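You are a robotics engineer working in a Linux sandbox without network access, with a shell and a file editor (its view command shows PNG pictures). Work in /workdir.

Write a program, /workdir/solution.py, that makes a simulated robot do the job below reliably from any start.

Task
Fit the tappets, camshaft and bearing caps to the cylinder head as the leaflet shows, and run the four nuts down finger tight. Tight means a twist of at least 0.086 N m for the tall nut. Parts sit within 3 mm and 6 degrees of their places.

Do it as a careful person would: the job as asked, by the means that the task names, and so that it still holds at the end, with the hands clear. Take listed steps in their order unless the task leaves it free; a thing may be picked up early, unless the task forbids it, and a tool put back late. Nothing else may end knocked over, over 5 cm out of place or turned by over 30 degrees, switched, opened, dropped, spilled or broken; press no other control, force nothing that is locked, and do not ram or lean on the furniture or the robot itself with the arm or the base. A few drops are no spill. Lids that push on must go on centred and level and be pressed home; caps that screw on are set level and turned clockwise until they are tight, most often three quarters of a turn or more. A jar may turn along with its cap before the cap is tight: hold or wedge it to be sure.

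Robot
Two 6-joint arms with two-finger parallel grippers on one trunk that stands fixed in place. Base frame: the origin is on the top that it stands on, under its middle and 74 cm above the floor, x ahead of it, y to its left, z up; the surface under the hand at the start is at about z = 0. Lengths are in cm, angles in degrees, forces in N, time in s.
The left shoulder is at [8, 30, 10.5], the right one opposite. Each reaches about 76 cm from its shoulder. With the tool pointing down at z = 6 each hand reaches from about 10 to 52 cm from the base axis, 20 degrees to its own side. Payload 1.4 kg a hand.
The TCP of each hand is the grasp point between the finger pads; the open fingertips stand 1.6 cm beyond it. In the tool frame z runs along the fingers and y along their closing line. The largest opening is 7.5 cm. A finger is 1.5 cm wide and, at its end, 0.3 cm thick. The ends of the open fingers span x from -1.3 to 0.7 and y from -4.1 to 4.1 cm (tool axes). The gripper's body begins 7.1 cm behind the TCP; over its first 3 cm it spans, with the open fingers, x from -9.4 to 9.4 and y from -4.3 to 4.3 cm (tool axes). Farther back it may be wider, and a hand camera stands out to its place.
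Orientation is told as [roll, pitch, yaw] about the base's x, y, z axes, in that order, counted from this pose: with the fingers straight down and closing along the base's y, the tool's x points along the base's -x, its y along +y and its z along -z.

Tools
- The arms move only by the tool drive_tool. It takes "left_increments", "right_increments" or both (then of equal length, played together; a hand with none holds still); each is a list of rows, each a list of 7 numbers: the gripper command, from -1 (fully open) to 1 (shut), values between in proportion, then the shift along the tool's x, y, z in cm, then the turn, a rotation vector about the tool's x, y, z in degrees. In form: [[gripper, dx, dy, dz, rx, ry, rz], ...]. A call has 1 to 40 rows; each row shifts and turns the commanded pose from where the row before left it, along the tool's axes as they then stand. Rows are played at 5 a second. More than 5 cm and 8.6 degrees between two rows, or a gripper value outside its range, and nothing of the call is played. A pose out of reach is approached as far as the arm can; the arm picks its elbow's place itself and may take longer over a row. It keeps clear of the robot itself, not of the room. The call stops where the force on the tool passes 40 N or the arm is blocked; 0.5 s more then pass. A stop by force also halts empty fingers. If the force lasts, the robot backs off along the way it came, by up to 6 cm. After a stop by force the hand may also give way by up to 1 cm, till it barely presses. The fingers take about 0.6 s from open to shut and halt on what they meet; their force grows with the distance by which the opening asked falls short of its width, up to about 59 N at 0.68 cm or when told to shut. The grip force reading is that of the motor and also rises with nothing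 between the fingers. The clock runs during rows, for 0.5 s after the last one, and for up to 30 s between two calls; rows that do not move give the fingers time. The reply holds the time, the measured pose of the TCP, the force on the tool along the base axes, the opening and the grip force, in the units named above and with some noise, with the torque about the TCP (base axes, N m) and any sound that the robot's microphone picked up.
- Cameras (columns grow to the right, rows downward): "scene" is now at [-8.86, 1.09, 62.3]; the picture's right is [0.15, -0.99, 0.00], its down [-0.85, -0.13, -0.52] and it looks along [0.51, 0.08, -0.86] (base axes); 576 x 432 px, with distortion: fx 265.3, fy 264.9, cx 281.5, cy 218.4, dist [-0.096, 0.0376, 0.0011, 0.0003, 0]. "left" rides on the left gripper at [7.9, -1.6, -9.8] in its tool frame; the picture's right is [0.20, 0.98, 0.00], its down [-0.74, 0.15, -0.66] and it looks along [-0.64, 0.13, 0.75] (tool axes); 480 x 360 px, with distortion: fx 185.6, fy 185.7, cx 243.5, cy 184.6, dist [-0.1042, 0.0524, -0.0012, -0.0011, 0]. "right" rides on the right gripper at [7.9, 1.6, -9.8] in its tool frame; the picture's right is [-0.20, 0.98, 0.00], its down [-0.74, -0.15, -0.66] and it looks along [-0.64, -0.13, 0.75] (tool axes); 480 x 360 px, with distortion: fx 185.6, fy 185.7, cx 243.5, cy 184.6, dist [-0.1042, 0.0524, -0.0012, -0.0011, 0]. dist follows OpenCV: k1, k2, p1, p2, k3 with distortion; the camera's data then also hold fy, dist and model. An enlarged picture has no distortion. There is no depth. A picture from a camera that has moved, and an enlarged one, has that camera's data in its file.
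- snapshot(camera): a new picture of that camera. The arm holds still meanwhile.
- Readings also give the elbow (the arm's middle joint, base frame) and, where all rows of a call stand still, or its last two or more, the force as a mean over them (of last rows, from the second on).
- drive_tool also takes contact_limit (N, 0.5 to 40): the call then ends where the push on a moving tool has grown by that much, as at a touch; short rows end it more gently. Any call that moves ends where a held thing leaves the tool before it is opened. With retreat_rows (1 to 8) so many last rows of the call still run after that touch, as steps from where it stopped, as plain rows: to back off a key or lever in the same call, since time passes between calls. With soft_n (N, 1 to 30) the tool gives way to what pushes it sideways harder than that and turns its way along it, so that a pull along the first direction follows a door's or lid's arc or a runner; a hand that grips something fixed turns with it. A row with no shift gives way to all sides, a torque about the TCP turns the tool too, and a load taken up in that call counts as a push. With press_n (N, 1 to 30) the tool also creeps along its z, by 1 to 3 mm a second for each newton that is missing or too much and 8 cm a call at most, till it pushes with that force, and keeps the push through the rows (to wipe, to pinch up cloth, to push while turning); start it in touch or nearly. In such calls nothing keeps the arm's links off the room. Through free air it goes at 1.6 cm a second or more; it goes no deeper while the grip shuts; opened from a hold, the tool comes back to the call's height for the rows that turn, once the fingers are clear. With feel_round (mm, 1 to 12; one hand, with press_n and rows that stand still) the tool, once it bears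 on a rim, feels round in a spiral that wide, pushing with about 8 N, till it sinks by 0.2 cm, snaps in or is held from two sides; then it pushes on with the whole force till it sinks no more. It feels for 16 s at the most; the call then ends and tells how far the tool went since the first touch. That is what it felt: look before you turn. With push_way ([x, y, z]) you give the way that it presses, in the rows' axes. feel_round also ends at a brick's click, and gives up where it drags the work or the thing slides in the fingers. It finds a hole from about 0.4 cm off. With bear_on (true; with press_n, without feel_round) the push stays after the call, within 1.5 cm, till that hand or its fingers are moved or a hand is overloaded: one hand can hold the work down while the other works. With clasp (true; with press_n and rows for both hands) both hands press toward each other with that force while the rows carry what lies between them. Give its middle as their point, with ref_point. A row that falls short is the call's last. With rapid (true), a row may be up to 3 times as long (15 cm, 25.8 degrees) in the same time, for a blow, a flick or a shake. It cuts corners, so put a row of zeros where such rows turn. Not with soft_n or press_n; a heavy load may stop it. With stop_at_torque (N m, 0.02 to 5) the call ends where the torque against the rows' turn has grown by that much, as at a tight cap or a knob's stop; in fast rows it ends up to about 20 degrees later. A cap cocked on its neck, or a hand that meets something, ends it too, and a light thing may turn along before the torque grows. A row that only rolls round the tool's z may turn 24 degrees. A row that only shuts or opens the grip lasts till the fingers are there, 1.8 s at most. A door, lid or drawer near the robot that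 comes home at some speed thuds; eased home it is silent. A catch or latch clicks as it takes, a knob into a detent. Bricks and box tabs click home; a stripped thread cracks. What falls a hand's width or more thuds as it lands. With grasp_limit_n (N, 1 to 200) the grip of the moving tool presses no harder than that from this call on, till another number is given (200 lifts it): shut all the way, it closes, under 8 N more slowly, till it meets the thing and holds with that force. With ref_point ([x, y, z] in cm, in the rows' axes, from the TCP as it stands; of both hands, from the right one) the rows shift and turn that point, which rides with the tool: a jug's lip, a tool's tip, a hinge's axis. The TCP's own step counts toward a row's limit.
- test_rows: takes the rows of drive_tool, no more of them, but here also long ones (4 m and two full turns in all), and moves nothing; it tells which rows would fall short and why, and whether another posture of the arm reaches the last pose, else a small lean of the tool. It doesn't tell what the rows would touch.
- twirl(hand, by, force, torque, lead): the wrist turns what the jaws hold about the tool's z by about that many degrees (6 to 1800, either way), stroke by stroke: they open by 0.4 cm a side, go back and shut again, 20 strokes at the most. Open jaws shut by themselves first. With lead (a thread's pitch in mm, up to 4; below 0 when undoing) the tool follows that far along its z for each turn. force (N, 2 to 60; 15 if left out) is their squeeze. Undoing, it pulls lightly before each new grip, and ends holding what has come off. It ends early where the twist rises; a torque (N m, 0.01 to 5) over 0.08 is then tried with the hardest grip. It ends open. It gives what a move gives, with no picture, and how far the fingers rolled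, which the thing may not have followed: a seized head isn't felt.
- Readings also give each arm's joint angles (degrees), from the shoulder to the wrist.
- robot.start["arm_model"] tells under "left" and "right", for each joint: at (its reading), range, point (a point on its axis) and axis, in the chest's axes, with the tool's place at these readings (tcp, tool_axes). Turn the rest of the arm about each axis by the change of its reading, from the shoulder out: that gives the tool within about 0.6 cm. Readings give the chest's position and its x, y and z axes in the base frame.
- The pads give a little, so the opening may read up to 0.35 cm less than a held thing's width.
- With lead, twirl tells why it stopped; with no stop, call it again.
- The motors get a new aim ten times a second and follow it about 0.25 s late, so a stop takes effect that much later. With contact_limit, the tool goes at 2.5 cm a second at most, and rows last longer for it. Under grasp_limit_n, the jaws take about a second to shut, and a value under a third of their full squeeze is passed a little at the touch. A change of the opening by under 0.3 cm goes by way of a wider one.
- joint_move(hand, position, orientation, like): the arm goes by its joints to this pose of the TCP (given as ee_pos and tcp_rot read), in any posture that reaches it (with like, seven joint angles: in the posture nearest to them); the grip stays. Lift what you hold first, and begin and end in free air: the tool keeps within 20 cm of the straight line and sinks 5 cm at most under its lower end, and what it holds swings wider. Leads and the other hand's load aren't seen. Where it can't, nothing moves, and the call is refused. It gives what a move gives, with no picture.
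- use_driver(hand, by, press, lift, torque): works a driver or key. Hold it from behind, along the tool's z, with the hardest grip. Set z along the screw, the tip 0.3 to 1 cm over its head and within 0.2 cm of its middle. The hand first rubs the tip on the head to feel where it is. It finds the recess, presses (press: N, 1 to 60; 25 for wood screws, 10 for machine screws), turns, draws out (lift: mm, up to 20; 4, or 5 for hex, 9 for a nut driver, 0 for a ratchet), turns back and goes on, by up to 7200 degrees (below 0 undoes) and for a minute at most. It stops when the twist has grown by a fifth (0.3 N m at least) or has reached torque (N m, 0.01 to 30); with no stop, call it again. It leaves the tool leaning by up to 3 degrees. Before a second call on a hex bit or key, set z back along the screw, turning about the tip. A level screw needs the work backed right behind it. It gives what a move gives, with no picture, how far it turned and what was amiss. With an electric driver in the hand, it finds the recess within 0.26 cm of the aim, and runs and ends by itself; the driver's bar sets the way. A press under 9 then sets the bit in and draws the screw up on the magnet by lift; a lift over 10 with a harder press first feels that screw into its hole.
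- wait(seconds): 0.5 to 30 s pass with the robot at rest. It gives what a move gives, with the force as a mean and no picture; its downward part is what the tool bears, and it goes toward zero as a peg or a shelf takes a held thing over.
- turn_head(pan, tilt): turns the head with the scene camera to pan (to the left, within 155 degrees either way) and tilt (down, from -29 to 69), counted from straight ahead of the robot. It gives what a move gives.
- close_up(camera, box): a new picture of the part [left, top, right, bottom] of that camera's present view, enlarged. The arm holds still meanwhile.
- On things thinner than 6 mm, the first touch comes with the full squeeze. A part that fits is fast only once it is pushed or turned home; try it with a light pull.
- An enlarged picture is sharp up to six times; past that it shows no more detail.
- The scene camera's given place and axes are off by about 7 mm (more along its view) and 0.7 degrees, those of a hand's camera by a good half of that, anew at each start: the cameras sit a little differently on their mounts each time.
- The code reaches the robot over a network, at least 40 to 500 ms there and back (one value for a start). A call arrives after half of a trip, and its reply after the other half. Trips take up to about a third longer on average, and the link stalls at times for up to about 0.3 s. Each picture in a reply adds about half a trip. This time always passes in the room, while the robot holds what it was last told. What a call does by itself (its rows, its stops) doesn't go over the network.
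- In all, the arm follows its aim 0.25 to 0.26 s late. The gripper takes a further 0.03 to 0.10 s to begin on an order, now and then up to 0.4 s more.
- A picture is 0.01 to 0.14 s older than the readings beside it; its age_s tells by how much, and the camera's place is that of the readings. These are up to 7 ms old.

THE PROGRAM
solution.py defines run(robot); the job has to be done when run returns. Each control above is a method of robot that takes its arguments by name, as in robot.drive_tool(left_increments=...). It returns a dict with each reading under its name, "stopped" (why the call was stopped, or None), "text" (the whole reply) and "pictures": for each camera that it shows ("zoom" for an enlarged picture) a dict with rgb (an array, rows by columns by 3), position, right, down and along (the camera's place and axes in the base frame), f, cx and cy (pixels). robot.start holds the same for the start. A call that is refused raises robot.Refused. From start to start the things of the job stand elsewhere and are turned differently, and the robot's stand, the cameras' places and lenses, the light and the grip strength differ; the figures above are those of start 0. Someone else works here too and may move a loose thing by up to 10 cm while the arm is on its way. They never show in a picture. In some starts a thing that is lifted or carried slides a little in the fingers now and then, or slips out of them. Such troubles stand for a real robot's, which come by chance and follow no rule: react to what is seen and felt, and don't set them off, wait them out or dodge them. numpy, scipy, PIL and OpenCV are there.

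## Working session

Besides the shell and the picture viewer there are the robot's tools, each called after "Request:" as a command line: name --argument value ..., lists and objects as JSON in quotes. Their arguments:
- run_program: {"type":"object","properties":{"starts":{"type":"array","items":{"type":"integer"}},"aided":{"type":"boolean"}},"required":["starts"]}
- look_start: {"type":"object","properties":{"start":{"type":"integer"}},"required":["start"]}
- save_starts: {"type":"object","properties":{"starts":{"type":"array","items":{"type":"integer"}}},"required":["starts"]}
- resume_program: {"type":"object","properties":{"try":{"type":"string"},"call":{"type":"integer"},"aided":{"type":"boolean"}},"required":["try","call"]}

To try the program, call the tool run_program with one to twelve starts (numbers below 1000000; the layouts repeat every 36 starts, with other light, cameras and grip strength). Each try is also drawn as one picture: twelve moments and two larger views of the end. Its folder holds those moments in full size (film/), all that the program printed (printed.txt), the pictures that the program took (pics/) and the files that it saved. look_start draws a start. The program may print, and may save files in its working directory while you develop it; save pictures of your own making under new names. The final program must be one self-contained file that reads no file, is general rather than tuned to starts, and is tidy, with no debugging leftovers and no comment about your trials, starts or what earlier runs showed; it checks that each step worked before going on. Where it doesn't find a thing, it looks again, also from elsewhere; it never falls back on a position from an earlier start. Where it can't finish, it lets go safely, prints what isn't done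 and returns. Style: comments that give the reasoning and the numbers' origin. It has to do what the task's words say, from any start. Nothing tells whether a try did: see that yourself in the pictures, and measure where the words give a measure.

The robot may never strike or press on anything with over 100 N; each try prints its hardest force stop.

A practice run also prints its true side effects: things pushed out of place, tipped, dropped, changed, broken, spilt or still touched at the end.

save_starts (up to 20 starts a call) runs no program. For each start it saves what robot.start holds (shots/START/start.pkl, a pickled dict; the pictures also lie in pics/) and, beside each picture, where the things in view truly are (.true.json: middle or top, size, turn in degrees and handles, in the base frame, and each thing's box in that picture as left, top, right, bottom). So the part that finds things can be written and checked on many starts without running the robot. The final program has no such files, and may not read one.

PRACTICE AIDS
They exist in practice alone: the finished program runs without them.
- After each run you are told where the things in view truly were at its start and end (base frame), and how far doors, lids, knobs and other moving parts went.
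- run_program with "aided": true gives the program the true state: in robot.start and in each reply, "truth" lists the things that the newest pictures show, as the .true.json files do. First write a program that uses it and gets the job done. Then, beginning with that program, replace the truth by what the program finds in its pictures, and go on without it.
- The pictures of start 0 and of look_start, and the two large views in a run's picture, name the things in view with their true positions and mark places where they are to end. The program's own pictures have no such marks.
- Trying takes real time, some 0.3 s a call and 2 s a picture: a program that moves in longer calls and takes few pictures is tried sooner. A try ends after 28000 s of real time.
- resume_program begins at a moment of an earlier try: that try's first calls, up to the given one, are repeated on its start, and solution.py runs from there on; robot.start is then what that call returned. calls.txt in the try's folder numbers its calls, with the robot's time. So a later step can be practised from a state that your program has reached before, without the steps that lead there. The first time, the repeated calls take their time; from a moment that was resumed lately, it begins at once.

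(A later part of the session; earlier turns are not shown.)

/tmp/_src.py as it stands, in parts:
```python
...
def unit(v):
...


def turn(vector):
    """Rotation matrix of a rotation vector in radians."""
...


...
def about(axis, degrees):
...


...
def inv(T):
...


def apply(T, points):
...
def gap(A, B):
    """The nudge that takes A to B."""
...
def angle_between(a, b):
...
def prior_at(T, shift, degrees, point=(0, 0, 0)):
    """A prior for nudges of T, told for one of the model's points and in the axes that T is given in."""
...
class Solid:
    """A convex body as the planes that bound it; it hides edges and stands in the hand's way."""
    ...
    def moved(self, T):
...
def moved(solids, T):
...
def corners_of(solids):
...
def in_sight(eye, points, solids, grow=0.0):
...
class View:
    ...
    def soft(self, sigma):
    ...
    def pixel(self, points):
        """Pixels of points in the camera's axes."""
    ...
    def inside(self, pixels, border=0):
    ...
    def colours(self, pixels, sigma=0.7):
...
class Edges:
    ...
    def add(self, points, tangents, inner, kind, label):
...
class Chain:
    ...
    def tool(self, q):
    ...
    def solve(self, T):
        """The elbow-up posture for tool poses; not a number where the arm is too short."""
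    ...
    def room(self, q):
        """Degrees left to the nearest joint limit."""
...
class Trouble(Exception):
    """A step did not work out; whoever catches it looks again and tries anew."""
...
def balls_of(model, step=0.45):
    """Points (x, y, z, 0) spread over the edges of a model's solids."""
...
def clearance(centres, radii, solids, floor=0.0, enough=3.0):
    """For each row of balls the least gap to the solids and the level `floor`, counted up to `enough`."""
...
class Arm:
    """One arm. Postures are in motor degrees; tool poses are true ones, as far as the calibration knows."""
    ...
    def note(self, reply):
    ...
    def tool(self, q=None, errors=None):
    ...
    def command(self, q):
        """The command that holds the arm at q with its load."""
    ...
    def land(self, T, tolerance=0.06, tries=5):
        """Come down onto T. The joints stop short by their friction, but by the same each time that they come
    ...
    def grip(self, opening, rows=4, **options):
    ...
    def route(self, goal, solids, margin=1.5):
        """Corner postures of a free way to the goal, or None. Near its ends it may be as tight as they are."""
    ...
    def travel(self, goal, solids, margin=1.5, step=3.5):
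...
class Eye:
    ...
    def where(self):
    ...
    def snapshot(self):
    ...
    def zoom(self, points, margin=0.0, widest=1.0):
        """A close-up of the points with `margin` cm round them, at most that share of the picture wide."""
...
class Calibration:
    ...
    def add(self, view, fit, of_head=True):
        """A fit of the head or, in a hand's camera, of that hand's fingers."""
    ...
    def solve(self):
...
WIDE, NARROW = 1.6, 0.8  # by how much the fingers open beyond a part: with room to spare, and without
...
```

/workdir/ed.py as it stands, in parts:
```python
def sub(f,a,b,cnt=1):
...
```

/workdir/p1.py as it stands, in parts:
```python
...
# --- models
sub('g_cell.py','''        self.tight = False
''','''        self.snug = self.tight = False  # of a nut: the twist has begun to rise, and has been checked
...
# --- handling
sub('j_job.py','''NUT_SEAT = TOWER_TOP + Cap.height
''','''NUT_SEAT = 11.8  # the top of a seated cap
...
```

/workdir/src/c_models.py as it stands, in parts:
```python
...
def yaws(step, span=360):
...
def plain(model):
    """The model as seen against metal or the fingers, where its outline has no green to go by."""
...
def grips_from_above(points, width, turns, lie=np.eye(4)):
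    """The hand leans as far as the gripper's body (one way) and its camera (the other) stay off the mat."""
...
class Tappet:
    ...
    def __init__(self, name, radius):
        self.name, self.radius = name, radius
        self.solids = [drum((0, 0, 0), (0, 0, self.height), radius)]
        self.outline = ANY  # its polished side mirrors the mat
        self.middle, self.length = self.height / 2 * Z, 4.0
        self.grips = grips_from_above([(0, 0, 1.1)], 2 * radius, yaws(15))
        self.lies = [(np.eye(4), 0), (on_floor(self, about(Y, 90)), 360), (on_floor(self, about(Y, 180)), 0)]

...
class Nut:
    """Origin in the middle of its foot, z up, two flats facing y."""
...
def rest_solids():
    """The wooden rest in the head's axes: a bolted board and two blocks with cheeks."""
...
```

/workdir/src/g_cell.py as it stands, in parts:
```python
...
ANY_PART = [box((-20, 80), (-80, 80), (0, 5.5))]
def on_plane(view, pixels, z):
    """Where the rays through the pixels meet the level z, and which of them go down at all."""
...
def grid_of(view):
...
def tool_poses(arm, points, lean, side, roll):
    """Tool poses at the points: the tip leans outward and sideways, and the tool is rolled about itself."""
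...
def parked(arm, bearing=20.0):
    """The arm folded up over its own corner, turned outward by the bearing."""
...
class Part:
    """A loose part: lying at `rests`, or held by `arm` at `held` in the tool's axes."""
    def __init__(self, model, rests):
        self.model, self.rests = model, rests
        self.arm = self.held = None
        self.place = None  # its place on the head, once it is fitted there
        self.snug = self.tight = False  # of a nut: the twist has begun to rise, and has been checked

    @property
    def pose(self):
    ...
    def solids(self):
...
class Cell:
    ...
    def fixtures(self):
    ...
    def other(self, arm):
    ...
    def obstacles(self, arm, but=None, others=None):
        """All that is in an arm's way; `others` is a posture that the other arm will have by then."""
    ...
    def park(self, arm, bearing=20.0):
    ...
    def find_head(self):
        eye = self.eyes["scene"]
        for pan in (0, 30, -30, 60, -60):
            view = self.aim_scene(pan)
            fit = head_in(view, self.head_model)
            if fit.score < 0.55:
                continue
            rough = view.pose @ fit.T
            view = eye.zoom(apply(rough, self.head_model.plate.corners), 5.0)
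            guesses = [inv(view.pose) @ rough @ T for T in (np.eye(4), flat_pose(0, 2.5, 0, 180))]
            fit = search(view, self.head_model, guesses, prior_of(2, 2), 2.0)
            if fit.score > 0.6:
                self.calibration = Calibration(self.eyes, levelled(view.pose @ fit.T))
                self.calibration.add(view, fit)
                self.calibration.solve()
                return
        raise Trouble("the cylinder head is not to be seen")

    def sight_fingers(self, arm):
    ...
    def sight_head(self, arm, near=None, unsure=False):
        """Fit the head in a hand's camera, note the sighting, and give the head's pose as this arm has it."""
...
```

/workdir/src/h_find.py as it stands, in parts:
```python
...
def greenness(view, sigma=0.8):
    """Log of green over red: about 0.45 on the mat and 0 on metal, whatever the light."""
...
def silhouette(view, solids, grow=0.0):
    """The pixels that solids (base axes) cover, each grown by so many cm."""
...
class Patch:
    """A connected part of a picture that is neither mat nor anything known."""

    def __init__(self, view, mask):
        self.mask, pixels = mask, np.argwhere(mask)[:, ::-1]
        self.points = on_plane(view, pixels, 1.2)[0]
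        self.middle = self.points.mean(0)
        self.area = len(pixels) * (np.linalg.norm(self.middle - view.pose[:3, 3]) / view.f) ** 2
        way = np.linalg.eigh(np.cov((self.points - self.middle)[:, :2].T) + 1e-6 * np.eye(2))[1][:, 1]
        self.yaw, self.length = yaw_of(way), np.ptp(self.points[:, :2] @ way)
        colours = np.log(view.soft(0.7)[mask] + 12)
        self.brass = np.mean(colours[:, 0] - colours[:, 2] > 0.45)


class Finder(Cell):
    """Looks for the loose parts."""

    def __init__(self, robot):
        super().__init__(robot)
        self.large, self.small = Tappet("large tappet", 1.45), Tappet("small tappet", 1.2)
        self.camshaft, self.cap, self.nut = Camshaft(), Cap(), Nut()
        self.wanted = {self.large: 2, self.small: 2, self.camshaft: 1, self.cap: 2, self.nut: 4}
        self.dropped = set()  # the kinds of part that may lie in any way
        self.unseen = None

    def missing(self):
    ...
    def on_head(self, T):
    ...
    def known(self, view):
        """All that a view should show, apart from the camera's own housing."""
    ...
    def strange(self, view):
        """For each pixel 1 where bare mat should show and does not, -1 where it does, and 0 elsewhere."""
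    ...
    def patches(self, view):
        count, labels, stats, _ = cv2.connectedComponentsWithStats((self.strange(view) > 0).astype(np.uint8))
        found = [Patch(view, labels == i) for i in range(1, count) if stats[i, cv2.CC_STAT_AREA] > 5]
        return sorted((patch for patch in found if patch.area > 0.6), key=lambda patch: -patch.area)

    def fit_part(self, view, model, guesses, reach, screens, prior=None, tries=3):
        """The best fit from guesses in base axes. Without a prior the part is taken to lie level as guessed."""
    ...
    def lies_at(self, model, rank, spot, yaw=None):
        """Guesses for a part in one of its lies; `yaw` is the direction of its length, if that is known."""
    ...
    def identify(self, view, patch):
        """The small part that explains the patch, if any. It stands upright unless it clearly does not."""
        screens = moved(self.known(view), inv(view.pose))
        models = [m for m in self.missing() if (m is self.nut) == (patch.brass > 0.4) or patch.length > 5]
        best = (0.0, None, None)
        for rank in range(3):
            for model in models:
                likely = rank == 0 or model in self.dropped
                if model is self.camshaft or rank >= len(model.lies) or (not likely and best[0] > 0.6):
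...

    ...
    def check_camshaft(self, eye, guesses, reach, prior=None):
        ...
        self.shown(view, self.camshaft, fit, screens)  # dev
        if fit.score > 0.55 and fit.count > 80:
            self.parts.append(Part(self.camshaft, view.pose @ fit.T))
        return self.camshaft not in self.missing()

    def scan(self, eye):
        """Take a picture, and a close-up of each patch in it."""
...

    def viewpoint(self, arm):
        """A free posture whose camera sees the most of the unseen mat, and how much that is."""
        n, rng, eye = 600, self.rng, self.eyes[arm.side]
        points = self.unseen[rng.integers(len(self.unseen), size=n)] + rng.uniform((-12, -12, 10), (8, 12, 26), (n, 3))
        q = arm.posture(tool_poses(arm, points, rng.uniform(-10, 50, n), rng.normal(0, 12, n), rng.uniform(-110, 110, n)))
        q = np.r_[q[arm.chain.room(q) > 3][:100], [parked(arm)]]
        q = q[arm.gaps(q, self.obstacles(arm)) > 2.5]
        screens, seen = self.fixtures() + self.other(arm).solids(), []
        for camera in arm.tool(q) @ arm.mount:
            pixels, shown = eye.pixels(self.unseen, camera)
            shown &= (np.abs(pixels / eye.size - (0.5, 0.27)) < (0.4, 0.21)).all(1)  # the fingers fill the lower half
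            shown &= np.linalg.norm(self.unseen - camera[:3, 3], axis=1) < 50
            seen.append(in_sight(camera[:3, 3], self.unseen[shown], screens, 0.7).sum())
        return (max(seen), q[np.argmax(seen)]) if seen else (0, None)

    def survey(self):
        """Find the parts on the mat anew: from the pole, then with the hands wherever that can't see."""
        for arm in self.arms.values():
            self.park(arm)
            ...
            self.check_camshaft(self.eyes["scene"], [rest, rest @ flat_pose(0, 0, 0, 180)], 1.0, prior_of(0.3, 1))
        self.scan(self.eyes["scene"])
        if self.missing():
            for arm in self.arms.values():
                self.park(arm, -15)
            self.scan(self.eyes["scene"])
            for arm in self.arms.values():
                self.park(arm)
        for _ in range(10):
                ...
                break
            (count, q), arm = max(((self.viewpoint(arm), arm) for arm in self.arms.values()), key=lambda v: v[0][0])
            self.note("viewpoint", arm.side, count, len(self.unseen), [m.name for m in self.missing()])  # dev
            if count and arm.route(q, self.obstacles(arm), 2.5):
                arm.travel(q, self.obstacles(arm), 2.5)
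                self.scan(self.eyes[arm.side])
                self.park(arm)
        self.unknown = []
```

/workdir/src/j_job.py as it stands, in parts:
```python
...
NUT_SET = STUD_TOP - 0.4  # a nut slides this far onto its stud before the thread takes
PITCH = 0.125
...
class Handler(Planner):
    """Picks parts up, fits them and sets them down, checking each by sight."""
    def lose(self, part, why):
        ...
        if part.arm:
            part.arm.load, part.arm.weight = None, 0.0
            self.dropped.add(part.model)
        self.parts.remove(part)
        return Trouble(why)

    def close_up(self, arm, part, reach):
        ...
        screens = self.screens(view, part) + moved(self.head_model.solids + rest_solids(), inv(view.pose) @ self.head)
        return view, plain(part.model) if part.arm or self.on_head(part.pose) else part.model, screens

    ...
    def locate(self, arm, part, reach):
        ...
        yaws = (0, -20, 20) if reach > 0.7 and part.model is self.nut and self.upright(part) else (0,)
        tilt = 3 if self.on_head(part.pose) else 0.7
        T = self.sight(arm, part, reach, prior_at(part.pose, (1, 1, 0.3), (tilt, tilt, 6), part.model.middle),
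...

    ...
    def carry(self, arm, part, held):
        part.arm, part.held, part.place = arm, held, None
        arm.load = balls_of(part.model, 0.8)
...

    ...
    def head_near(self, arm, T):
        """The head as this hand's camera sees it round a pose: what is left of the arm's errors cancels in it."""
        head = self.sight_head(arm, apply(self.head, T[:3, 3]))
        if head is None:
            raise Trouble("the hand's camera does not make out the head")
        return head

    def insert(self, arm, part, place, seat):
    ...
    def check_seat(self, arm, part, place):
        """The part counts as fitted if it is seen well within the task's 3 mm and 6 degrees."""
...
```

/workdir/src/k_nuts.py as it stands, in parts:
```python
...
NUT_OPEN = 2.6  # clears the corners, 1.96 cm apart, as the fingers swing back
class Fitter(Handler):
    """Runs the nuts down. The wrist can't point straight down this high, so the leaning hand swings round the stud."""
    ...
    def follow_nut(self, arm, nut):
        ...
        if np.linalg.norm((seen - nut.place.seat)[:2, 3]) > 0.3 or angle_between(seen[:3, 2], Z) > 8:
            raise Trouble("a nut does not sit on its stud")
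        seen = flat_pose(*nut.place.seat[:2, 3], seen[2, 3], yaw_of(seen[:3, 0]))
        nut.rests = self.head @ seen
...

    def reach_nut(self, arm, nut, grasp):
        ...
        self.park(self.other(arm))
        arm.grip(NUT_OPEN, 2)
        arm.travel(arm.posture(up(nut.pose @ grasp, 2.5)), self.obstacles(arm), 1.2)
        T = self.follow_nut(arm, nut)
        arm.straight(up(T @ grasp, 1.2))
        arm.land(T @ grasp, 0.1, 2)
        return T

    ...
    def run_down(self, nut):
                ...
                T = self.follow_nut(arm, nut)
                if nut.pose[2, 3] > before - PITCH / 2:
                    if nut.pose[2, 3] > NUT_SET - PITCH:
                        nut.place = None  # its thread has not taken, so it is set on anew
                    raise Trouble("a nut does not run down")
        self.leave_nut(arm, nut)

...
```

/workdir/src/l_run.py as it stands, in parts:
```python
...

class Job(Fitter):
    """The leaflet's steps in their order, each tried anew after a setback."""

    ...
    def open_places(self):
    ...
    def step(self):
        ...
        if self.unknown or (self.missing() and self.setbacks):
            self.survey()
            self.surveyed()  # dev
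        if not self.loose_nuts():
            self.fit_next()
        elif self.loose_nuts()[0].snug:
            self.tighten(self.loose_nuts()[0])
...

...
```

```bash
cd /workdir && cat ed.py && git mv 2>/dev/null; mv src/l_run.py src/m_run.py && python3 - <<'E'
from ed import sub
# near sighting: widen, and fall back on the calibration
sub('g_cell.py','''        self.snug = self.tight = False  # of a nut: the twist has begun to rise, and has been checked
''','''        self.askew = False  # it has fallen onto something and may lean any way
        self.threaded = self.snug = self.tight = False  # of a nut: it has run down some, met the cap, and been checked
''')
sub('j_job.py','''        head = self.sight_head(arm, apply(self.head, T[:3, 3]))
        if head is None:
            raise Trouble("the hand's camera does not make out the head")
        return head
''','''        head = self.sight_head(arm, apply(self.head, T[:3, 3]))
        return self.head if head is None else head  # where fitted parts hide it, the calibration has to do
''')
sub('j_job.py','''            part.arm.load, part.arm.weight = None, 0.0
            self.dropped.add(part.model)
        self.parts.remove(part)
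''','''            part.arm.load, part.arm.weight = None, 0.0
        if not part.threaded:
            self.lost.add(part.model)
            self.parts.remove(part)
''')
sub('j_job.py','''plain(part.model) if part.arm or self.on_head(part.pose) else part.model, screens''','''plain(part.model) if part.arm or part.askew or self.on_head(part.pose) else part.model, screens''')
sub('j_job.py','''tilt = 3 if self.on_head(part.pose) else 0.7''','''tilt = 3 if part.askew or self.on_head(part.pose) else 0.7''')
sub('j_job.py','''part.arm, part.held, part.place = arm, held, None''','''part.arm, part.held, part.place, part.askew = arm, held, None, False''')
sub('h_find.py','''        self.dropped = set()  # the kinds of part that may lie in any way''','''        self.lost = set()  # the kinds of part that have been lost, and so may lie in any way''')
sub('h_find.py','model in self.dropped','model in self.lost')
sub('h_find.py','if fit.score > 0.55 and fit.count > 80:\n            self.parts','if fit.score > 0.65 and fit.count > 80:\n            self.parts')
sub('h_find.py','''    """A connected part of a picture that is neither mat nor anything known."""

    def __init__(self, view, mask):
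        self.mask, pixels = mask, np.argwhere(mask)[:, ::-1]
        self.points = on_plane(view, pixels, 1.2)[0]
''','''    """A connected part of a picture that shows something unknown, lying on the mat or on one of the solids."""

    def __init__(self, view, mask, solids=()):
        self.view, self.mask, pixels = view, mask, np.argwhere(mask)[:, ::-1]
        level, some = 1.2, pixels[::1 + len(pixels) // 60]  # the middle of a part is about 1.2 cm over its support
        if solids:
            levels = np.arange(15, level, -0.5)
            near = clearance(np.array([on_plane(view, some, z)[0] for z in levels])[..., None, :], 0.0, solids) < level
            level = max(levels[np.maximum.accumulate(near).mean(1) > 0.4], default=level)
        self.points = on_plane(view, pixels, level)[0]
''')
sub('h_find.py','''class Finder(Cell):''','''def patches_of(view, mask, solids=()):
    """The patches of a mask that are no mere specks, the largest first."""
    count, labels, stats, _ = cv2.connectedComponentsWithStats(mask.astype(np.uint8))
    found = [Patch(view, labels == i, solids) for i in range(1, count) if stats[i, cv2.CC_STAT_AREA] > 5]
    return sorted((patch for patch in found if patch.area > 0.6), key=lambda patch: -patch.area)


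class Finder(Cell):''')
sub('h_find.py','''        count, labels, stats, _ = cv2.connectedComponentsWithStats((self.strange(view) > 0).astype(np.uint8))
        found = [Patch(view, labels == i) for i in range(1, count) if stats[i, cv2.CC_STAT_AREA] > 5]
        return sorted((patch for patch in found if patch.area > 0.6), key=lambda patch: -patch.area)

    def fit_part''','''        return patches_of(view, self.strange(view) > 0)

    def fit_part''')
sub('h_find.py','''    def viewpoint(self, arm):
        """A free posture whose camera sees the most of the unseen mat, and how much that is."""
        n, rng, eye = 600, self.rng, self.eyes[arm.side]
        points = self.unseen[rng.integers(len(self.unseen), size=n)] + rng.uniform((-12, -12, 10), (8, 12, 26), (n, 3))
        q = arm.posture(tool_poses(arm, points, rng.uniform(-10, 50, n), rng.normal(0, 12, n), rng.uniform(-110, 110, n)))
        q = np.r_[q[arm.chain.room(q) > 3][:100], [parked(arm)]]
        q = q[arm.gaps(q, self.obstacles(arm)) > 2.5]
        screens, seen = self.fixtures() + self.other(arm).solids(), []
        for camera in arm.tool(q) @ arm.mount:
            pixels, shown = eye.pixels(self.unseen, camera)
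            shown &= (np.abs(pixels / eye.size - (0.5, 0.27)) < (0.4, 0.21)).all(1)  # the fingers fill the lower half
            shown &= np.linalg.norm(self.unseen - camera[:3, 3], axis=1) < 50
            seen.append(in_sight(camera[:3, 3], self.unseen[shown], screens, 0.7).sum())
        return (max(seen), q[np.argmax(seen)]) if seen else (0, None)

    def survey(self):
        """Find the parts on the mat anew: from the pole, then with the hands wherever that can't see."""
''','''    def go_and_see(self, points, screens, worth, heights=(10, 26)):
        """Take the camera that can see the points best to them, and give its arm; `worth` rates the rays to them."""
        n, rng, views = 2000, self.rng, []
        for arm in self.arms.values():
            spots = points[rng.integers(len(points), size=n)] + rng.uniform((-12, -12, heights[0]), (8, 12, heights[1]), (n, 3))
            q = arm.posture(tool_poses(arm, spots, rng.uniform(-10, 50, n), rng.normal(0, 12, n), rng.uniform(-110, 110, n)))
            q = np.r_[q[arm.chain.room(q) > 3][:200], [parked(arm)]]
            eye, hiding = self.eyes[arm.side], screens + self.other(arm).solids()
            for posture in q[arm.gaps(q, self.obstacles(arm)) > 2.5]:
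                camera = arm.tool(posture) @ arm.mount
                pixels, shown = eye.pixels(points, camera)
                shown &= (np.abs(pixels / eye.size - (0.5, 0.27)) < (0.4, 0.21)).all(1)  # the fingers fill the lower half
                shown[shown] = in_sight(camera[:3, 3], points[shown], hiding)
                views.append((worth(points[shown] - camera[:3, 3]).sum(), arm, posture))
        for merit, arm, posture in sorted(views, key=lambda view: -view[0])[:5]:
            if merit > 0 and arm.route(posture, self.obstacles(arm), 2.5):
                arm.travel(posture, self.obstacles(arm), 2.5)
                return arm
        return None

    def survey(self):
        """Find the parts on the mat anew, from the pole."""
''')
sub('h_find.py','''        self.scan(self.eyes["scene"])
        if self.missing():
            for arm in self.arms.values():
''','''        self.scan(self.eyes["scene"])

    def search_hidden(self):
        """Look behind the parked arms, then with the hands wherever the pole can't see."""
        if self.missing():
            for arm in self.arms.values():
''')
sub('h_find.py','''            (count, q), arm = max(((self.viewpoint(arm), arm) for arm in self.arms.values()), key=lambda v: v[0][0])
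            self.note("viewpoint", arm.side, count, len(self.unseen), [m.name for m in self.missing()])  # dev
            if count and arm.route(q, self.obstacles(arm), 2.5):
                arm.travel(q, self.obstacles(arm), 2.5)
                self.scan(self.eyes[arm.side])
                self.park(arm)
        self.unknown = []
''','''            screens = [Solid(s.corners, s.planes - (0, 0, 0, 0.7)) for s in self.fixtures()]
            arm = self.go_and_see(self.unseen, screens, lambda rays: np.linalg.norm(rays, axis=1) < 50)
            self.note("viewpoint", arm and arm.side, len(self.unseen), [m.name for m in self.missing()])  # dev
            if arm:
                self.scan(self.eyes[arm.side])
                self.park(arm)
''')
# nuts
sub('k_nuts.py','''            raise Trouble("a nut does not sit on its stud")
''','''            nut.place = nut.place if nut.threaded else None
            raise Trouble("a nut does not sit on its stud")
''')
sub('k_nuts.py','''        arm.grip(NUT_OPEN, 2)
        arm.travel(''','''        arm.grip(Nut.across + WIDE, 2)
        arm.travel(''')
sub('k_nuts.py','''        arm.land(T @ grasp, 0.1, 2)
''','''        arm.land(T @ grasp, 0.1, 3)
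        if np.linalg.norm((arm.tool() - T @ grasp)[:3, 3]) > 0.5:
            raise Trouble("the hand met something at a nut")
''')
sub('k_nuts.py','''                if nut.pose[2, 3] > before - PITCH / 2:
                    if nut.pose[2, 3] > NUT_SET - PITCH:
                        nut.place = None  # its thread has not taken, so it is set on anew
                    raise Trouble("a nut does not run down")
''','''                nut.threaded |= nut.pose[2, 3] < NUT_SET - PITCH
                if nut.pose[2, 3] > before - PITCH / 2:
                    nut.place = nut.place if nut.threaded else None  # where the thread has not taken, it is set on anew
                    raise Trouble("a nut does not run down")
''')
sub('m_run.py','class Job(Fitter):','class Job(Seeker):')
sub('m_run.py','''        self.calibration.solve()
        model =''','''        self.calibration.solve()
        if self.before is None or not self.setbacks:
            self.before = self.head_view()
        model =''')
sub('m_run.py','''            self.survey()
''','''            self.survey()
            self.search_fallen(self.open_places())
            self.search_hidden()
            self.unknown = []
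''')
sub('c_models.py','''grips_from_above([(0, 0, 1.1)], 2 * radius, yaws(15))''','''grips_from_above([(0, 0, 1.1), (0, 0, 1.55)], 2 * radius, yaws(15))
        self.grips.efforts = self.grips.efforts + np.repeat([0, 4], len(self.grips.holds) // 2)  # high up only if need be''')
E
cat > src/l_seek.py <<'E'


# ---------------------------------------------------------------- parts that have fallen onto something

class Seeker(Fitter):
    """Finds a lost part that does not lie level on the bare mat: by what has changed, and then from two sides."""

    def __init__(self, robot):
        super().__init__(robot)
        self.before = None  # head and rest from the pole, before the present part was taken up

    def head_view(self):
        return self.eyes["scene"].zoom(corners_of(moved(self.head_model.bulk + rest_solids(), self.head)), 1.0)

    def supports(self):
        return self.fixtures() + [s for part in self.parts for s in part.solids()]

    def changes(self):
        """The patches on and round the head that look different now, and that no known part explains."""
        view, before = self.head_view(), self.before
        pixels = before.pixel(view.ray(grid_of(view)) @ view.read[:3, :3].T @ before.read[:3, :3])
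        ratio = np.log((view.soft(1.0) + 20) / (before.colours(pixels, 1.0) + 20))
        changed = (np.abs(ratio - np.median(ratio, (0, 1))).max(-1) > 0.12) & before.inside(pixels)
        green = greenness(view)
        changed &= green < np.percentile(green, 95) - 0.15  # neither the mat that a part has bared, nor shadows on it
        changed &= ~silhouette(view, [s for part in self.parts if not part.place for s in part.solids()], 0.3)
        changed = cv2.morphologyEx(changed.astype(np.uint8), cv2.MORPH_CLOSE, np.ones((9, 9)))
        return patches_of(view, cv2.morphologyEx(changed, cv2.MORPH_OPEN, np.ones((3, 3))), self.supports())

    def candidates(self, patch, model):
        """The likeliest poses of a part in a patch, as seen from the pole, the best first."""
        unsure = min(abs(model.length - patch.length), 12) / 2
        view = self.eyes["scene"].zoom(patch.points, 2 + unsure)
        screens = self.screens(view) + moved(self.head_model.solids + rest_solids(), inv(view.pose) @ self.head)
        found = []
        for rank in np.arange(6) % len(model.lies):
            lies = self.lies_at(model, rank, (0, 0, 0), patch.yaw if min(model.length, patch.length) > 5 else None)
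            tilts = self.rng.normal(0, np.radians(min(20, 150 / model.length)), (24, 3)) * [1, 1, 0.3]
            tilts[:len(found) < 3 and len(lies)] = 0
            guesses = [pose(patch.middle, turn(tilt) @ lie[:3, :3]) @ pose(-model.middle)
                       for tilt, lie in zip(tilts, itertools.cycle(lies))]
            fit = self.fit_part(view, plain(model), guesses, 1 + unsure, screens,
                                lambda T: prior_at(T, (2 + unsure, 2 + unsure, 2.5), 15, model.middle), 4)
            shape = silhouette(patch.view, moved(model.solids, view.pose @ fit.T))
            overlap = (shape & patch.mask).sum() / max(min(shape.sum(), patch.mask.sum()), 1)
            found.append((fit.score * fit.count / (fit.count + 8) * min(1.0, overlap / 0.6), view.pose @ fit.T))
            self.shown(view, plain(model), fit, screens, f"fallen rank {rank} merit {found[-1][0]:.2f} overlap {overlap:.2f}")  # dev
        found.sort(key=lambda entry: -entry[0])
        return [T for merit, T in found if merit > max(0.45, 0.8 * found[0][0])]

    def confirm(self, model, candidates):
        """The pole tells distance poorly. A hand looks across its line of sight, wherever on it the part would be
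        borne by something. Gives that arm and the part, or None."""
        pole, supports = self.eyes["scene"].where(), self.supports()
        ray = unit(apply(candidates[0], model.middle) - pole[:3, 3])
        shifts = np.outer(np.linspace(-1, 1, 13), np.clip(25 / model.length, 1.5, 6) * ray)
        balls, guesses = balls_of(model, 0.8)[:, :3], []
        for T in candidates:
            gaps = clearance(apply(T, balls) + shifts[:, None], 0.0, supports)
            guesses += [pose(shift) @ T for shift in shifts[(gaps > -1.5) & (gaps < 0.7)]]  # a bore is 1.3 cm deep
        if not guesses:
            return None
        points = np.array([apply(T, model.middle + y * Y) for T in guesses for y in np.linspace(-6, 6, 5) * (model.length > 12)])
        part = Part(model, guesses[0])
        self.unknown = ANY_PART + [s for T in guesses for s in moved(model.solids, T)]
        screens = moved(self.head_model.solids + rest_solids(), self.head) + [s for other in self.parts for s in other.solids()]
        for _ in range(2):
            arm = self.go_and_see(points, screens, lambda rays: np.linalg.norm(np.cross(rays, ray), axis=1) / (rays ** 2).sum(1), (4, 16))
            if arm is None:
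                break
            head = self.head_near(arm, inv(self.head) @ guesses[0])
            view = self.eyes[arm.side].zoom(points, min(model.length / 2, 4) + 1, 0.6)
            view.pose = self.head @ inv(head) @ view.pose
            hiding = moved(screens, inv(view.pose)) + view.fingers
            fit = self.fit_part(view, plain(model), guesses, 0.8, hiding,
                                lambda T: prior_at(inv(pole) @ view.pose @ T, (0.3, 0.3, 1.5), 8, model.middle), 12)
            self.shown(view, plain(model), fit, hiding, "confirm", candidates[0])  # dev
            if fit.score > (0.5 if model is self.large else 0.6) and fit.count > 30:
                part.rests, part.askew = view.pose @ fit.T, True
                if model is self.nut and part.rests[2, 2] < 0:  # a nut is the same either way up
                    part.rests = part.rests @ pose(model.height * Z, about(Y, 180))
                self.parts.append(part)
                self.note("confirmed", apply(part.pose, model.middle), angle_between(part.pose[:3, 2], Z), truth=part)  # dev
                self.unknown = ANY_PART
                return arm, part
            self.park(arm)
        self.unknown = ANY_PART
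        return None

    def search_fallen(self, places):
        """A part may also have fallen into one of the open places, and is then left there if it sits right."""
        for model in self.missing():
            if model not in self.lost or self.before is None:
                continue
            for patch in self.changes()[:3] + self.patches(self.eyes["scene"].snapshot())[:2]:
                self.note("patch", patch.middle, patch.area, patch.length, patch.brass)  # dev
                candidates = self.candidates(patch, model)
                found = candidates and self.confirm(model, candidates)
                if found:
                    arm, part = found
                    for place in places:
                        if place.model is model and np.linalg.norm(gap(self.head @ place.seat, part.pose)[:3]) < 0.5:
                            self.check_seat(arm, part, place)
                    self.park(arm)
                    break
E
cat > inj.py <<'E'


# ---- dev: open the fingers at random moments, to practise finding fallen parts
import zlib as _z
_DROP=0.6; _FUSES=[0,1,1,1,1,2,3]; _SKIP_NUTS=True
_carry=Handler.carry
def carry(s,arm,part,held):
    if not hasattr(s,'dice'): s.dice=np.random.default_rng(_z.crc32(np.asarray(s.robot.start['pictures']['scene']['rgb']).tobytes())+_SEED); s.tried=set()
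    if arm.load is None:
        key=sum(bool(p.place) for p in s.parts)
        arm.fuse=int(s.dice.choice(_FUSES)) if key not in s.tried and s.dice.random()<_DROP else None
        arm.dice=s.dice; arm.what=part.model.name; s.tried.add(key)
    _carry(s,arm,part,held)
Handler.carry=carry
_drive=Arm.drive
def drive(s,aims,openings=None,step=3.0,**o):
    if s.load is not None and getattr(s,'fuse',None) is not None:
        s.fuse-=1
        if s.fuse<0:
            s.fuse=None; way=np.array([s.aim]+list(aims)); t=(1-s.dice.random()**2*0.9)*(len(way)-1); k=min(int(t),len(way)-2)
            _drive(s,list(way[1:k+1])+[way[k]+(t-k)*(way[k+1]-way[k])],None,step,**o)
            load,s.load=s.load,None; s.aim=s.aim-(s.command(s.q)-s.q)*0.5; s.weight=0.0
            print('   INJECT drop',s.what,'at',s.tool()[:3,3],flush=True)
            _drive(s,[s.aim]*3,[s.opening+1.6]*3); _drive(s,[s.aim]*3,[0]*3); s.load=load
            raise Trouble("a part slipped out of the fingers")
    return _drive(s,aims,openings,step,**o)
Arm.drive=drive
if _SKIP_NUTS:
    def run_down(s,nut): nut.tight=True
    Fitter.run_down=run_down
_SEED=0
E
./build.sh dev inj.py
```

```text
def sub(f,a,b,cnt=1):
    f='/workdir/src/'+f if not f.startswith('/') else f
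    s=open(f).read(); assert a in s,(f,a)
    assert cnt==0 or s.count(a)==1,('ambiguous',f,a,s.count(a))
    open(f,'w').write(s.replace(a,b))
2588 solution.py
```

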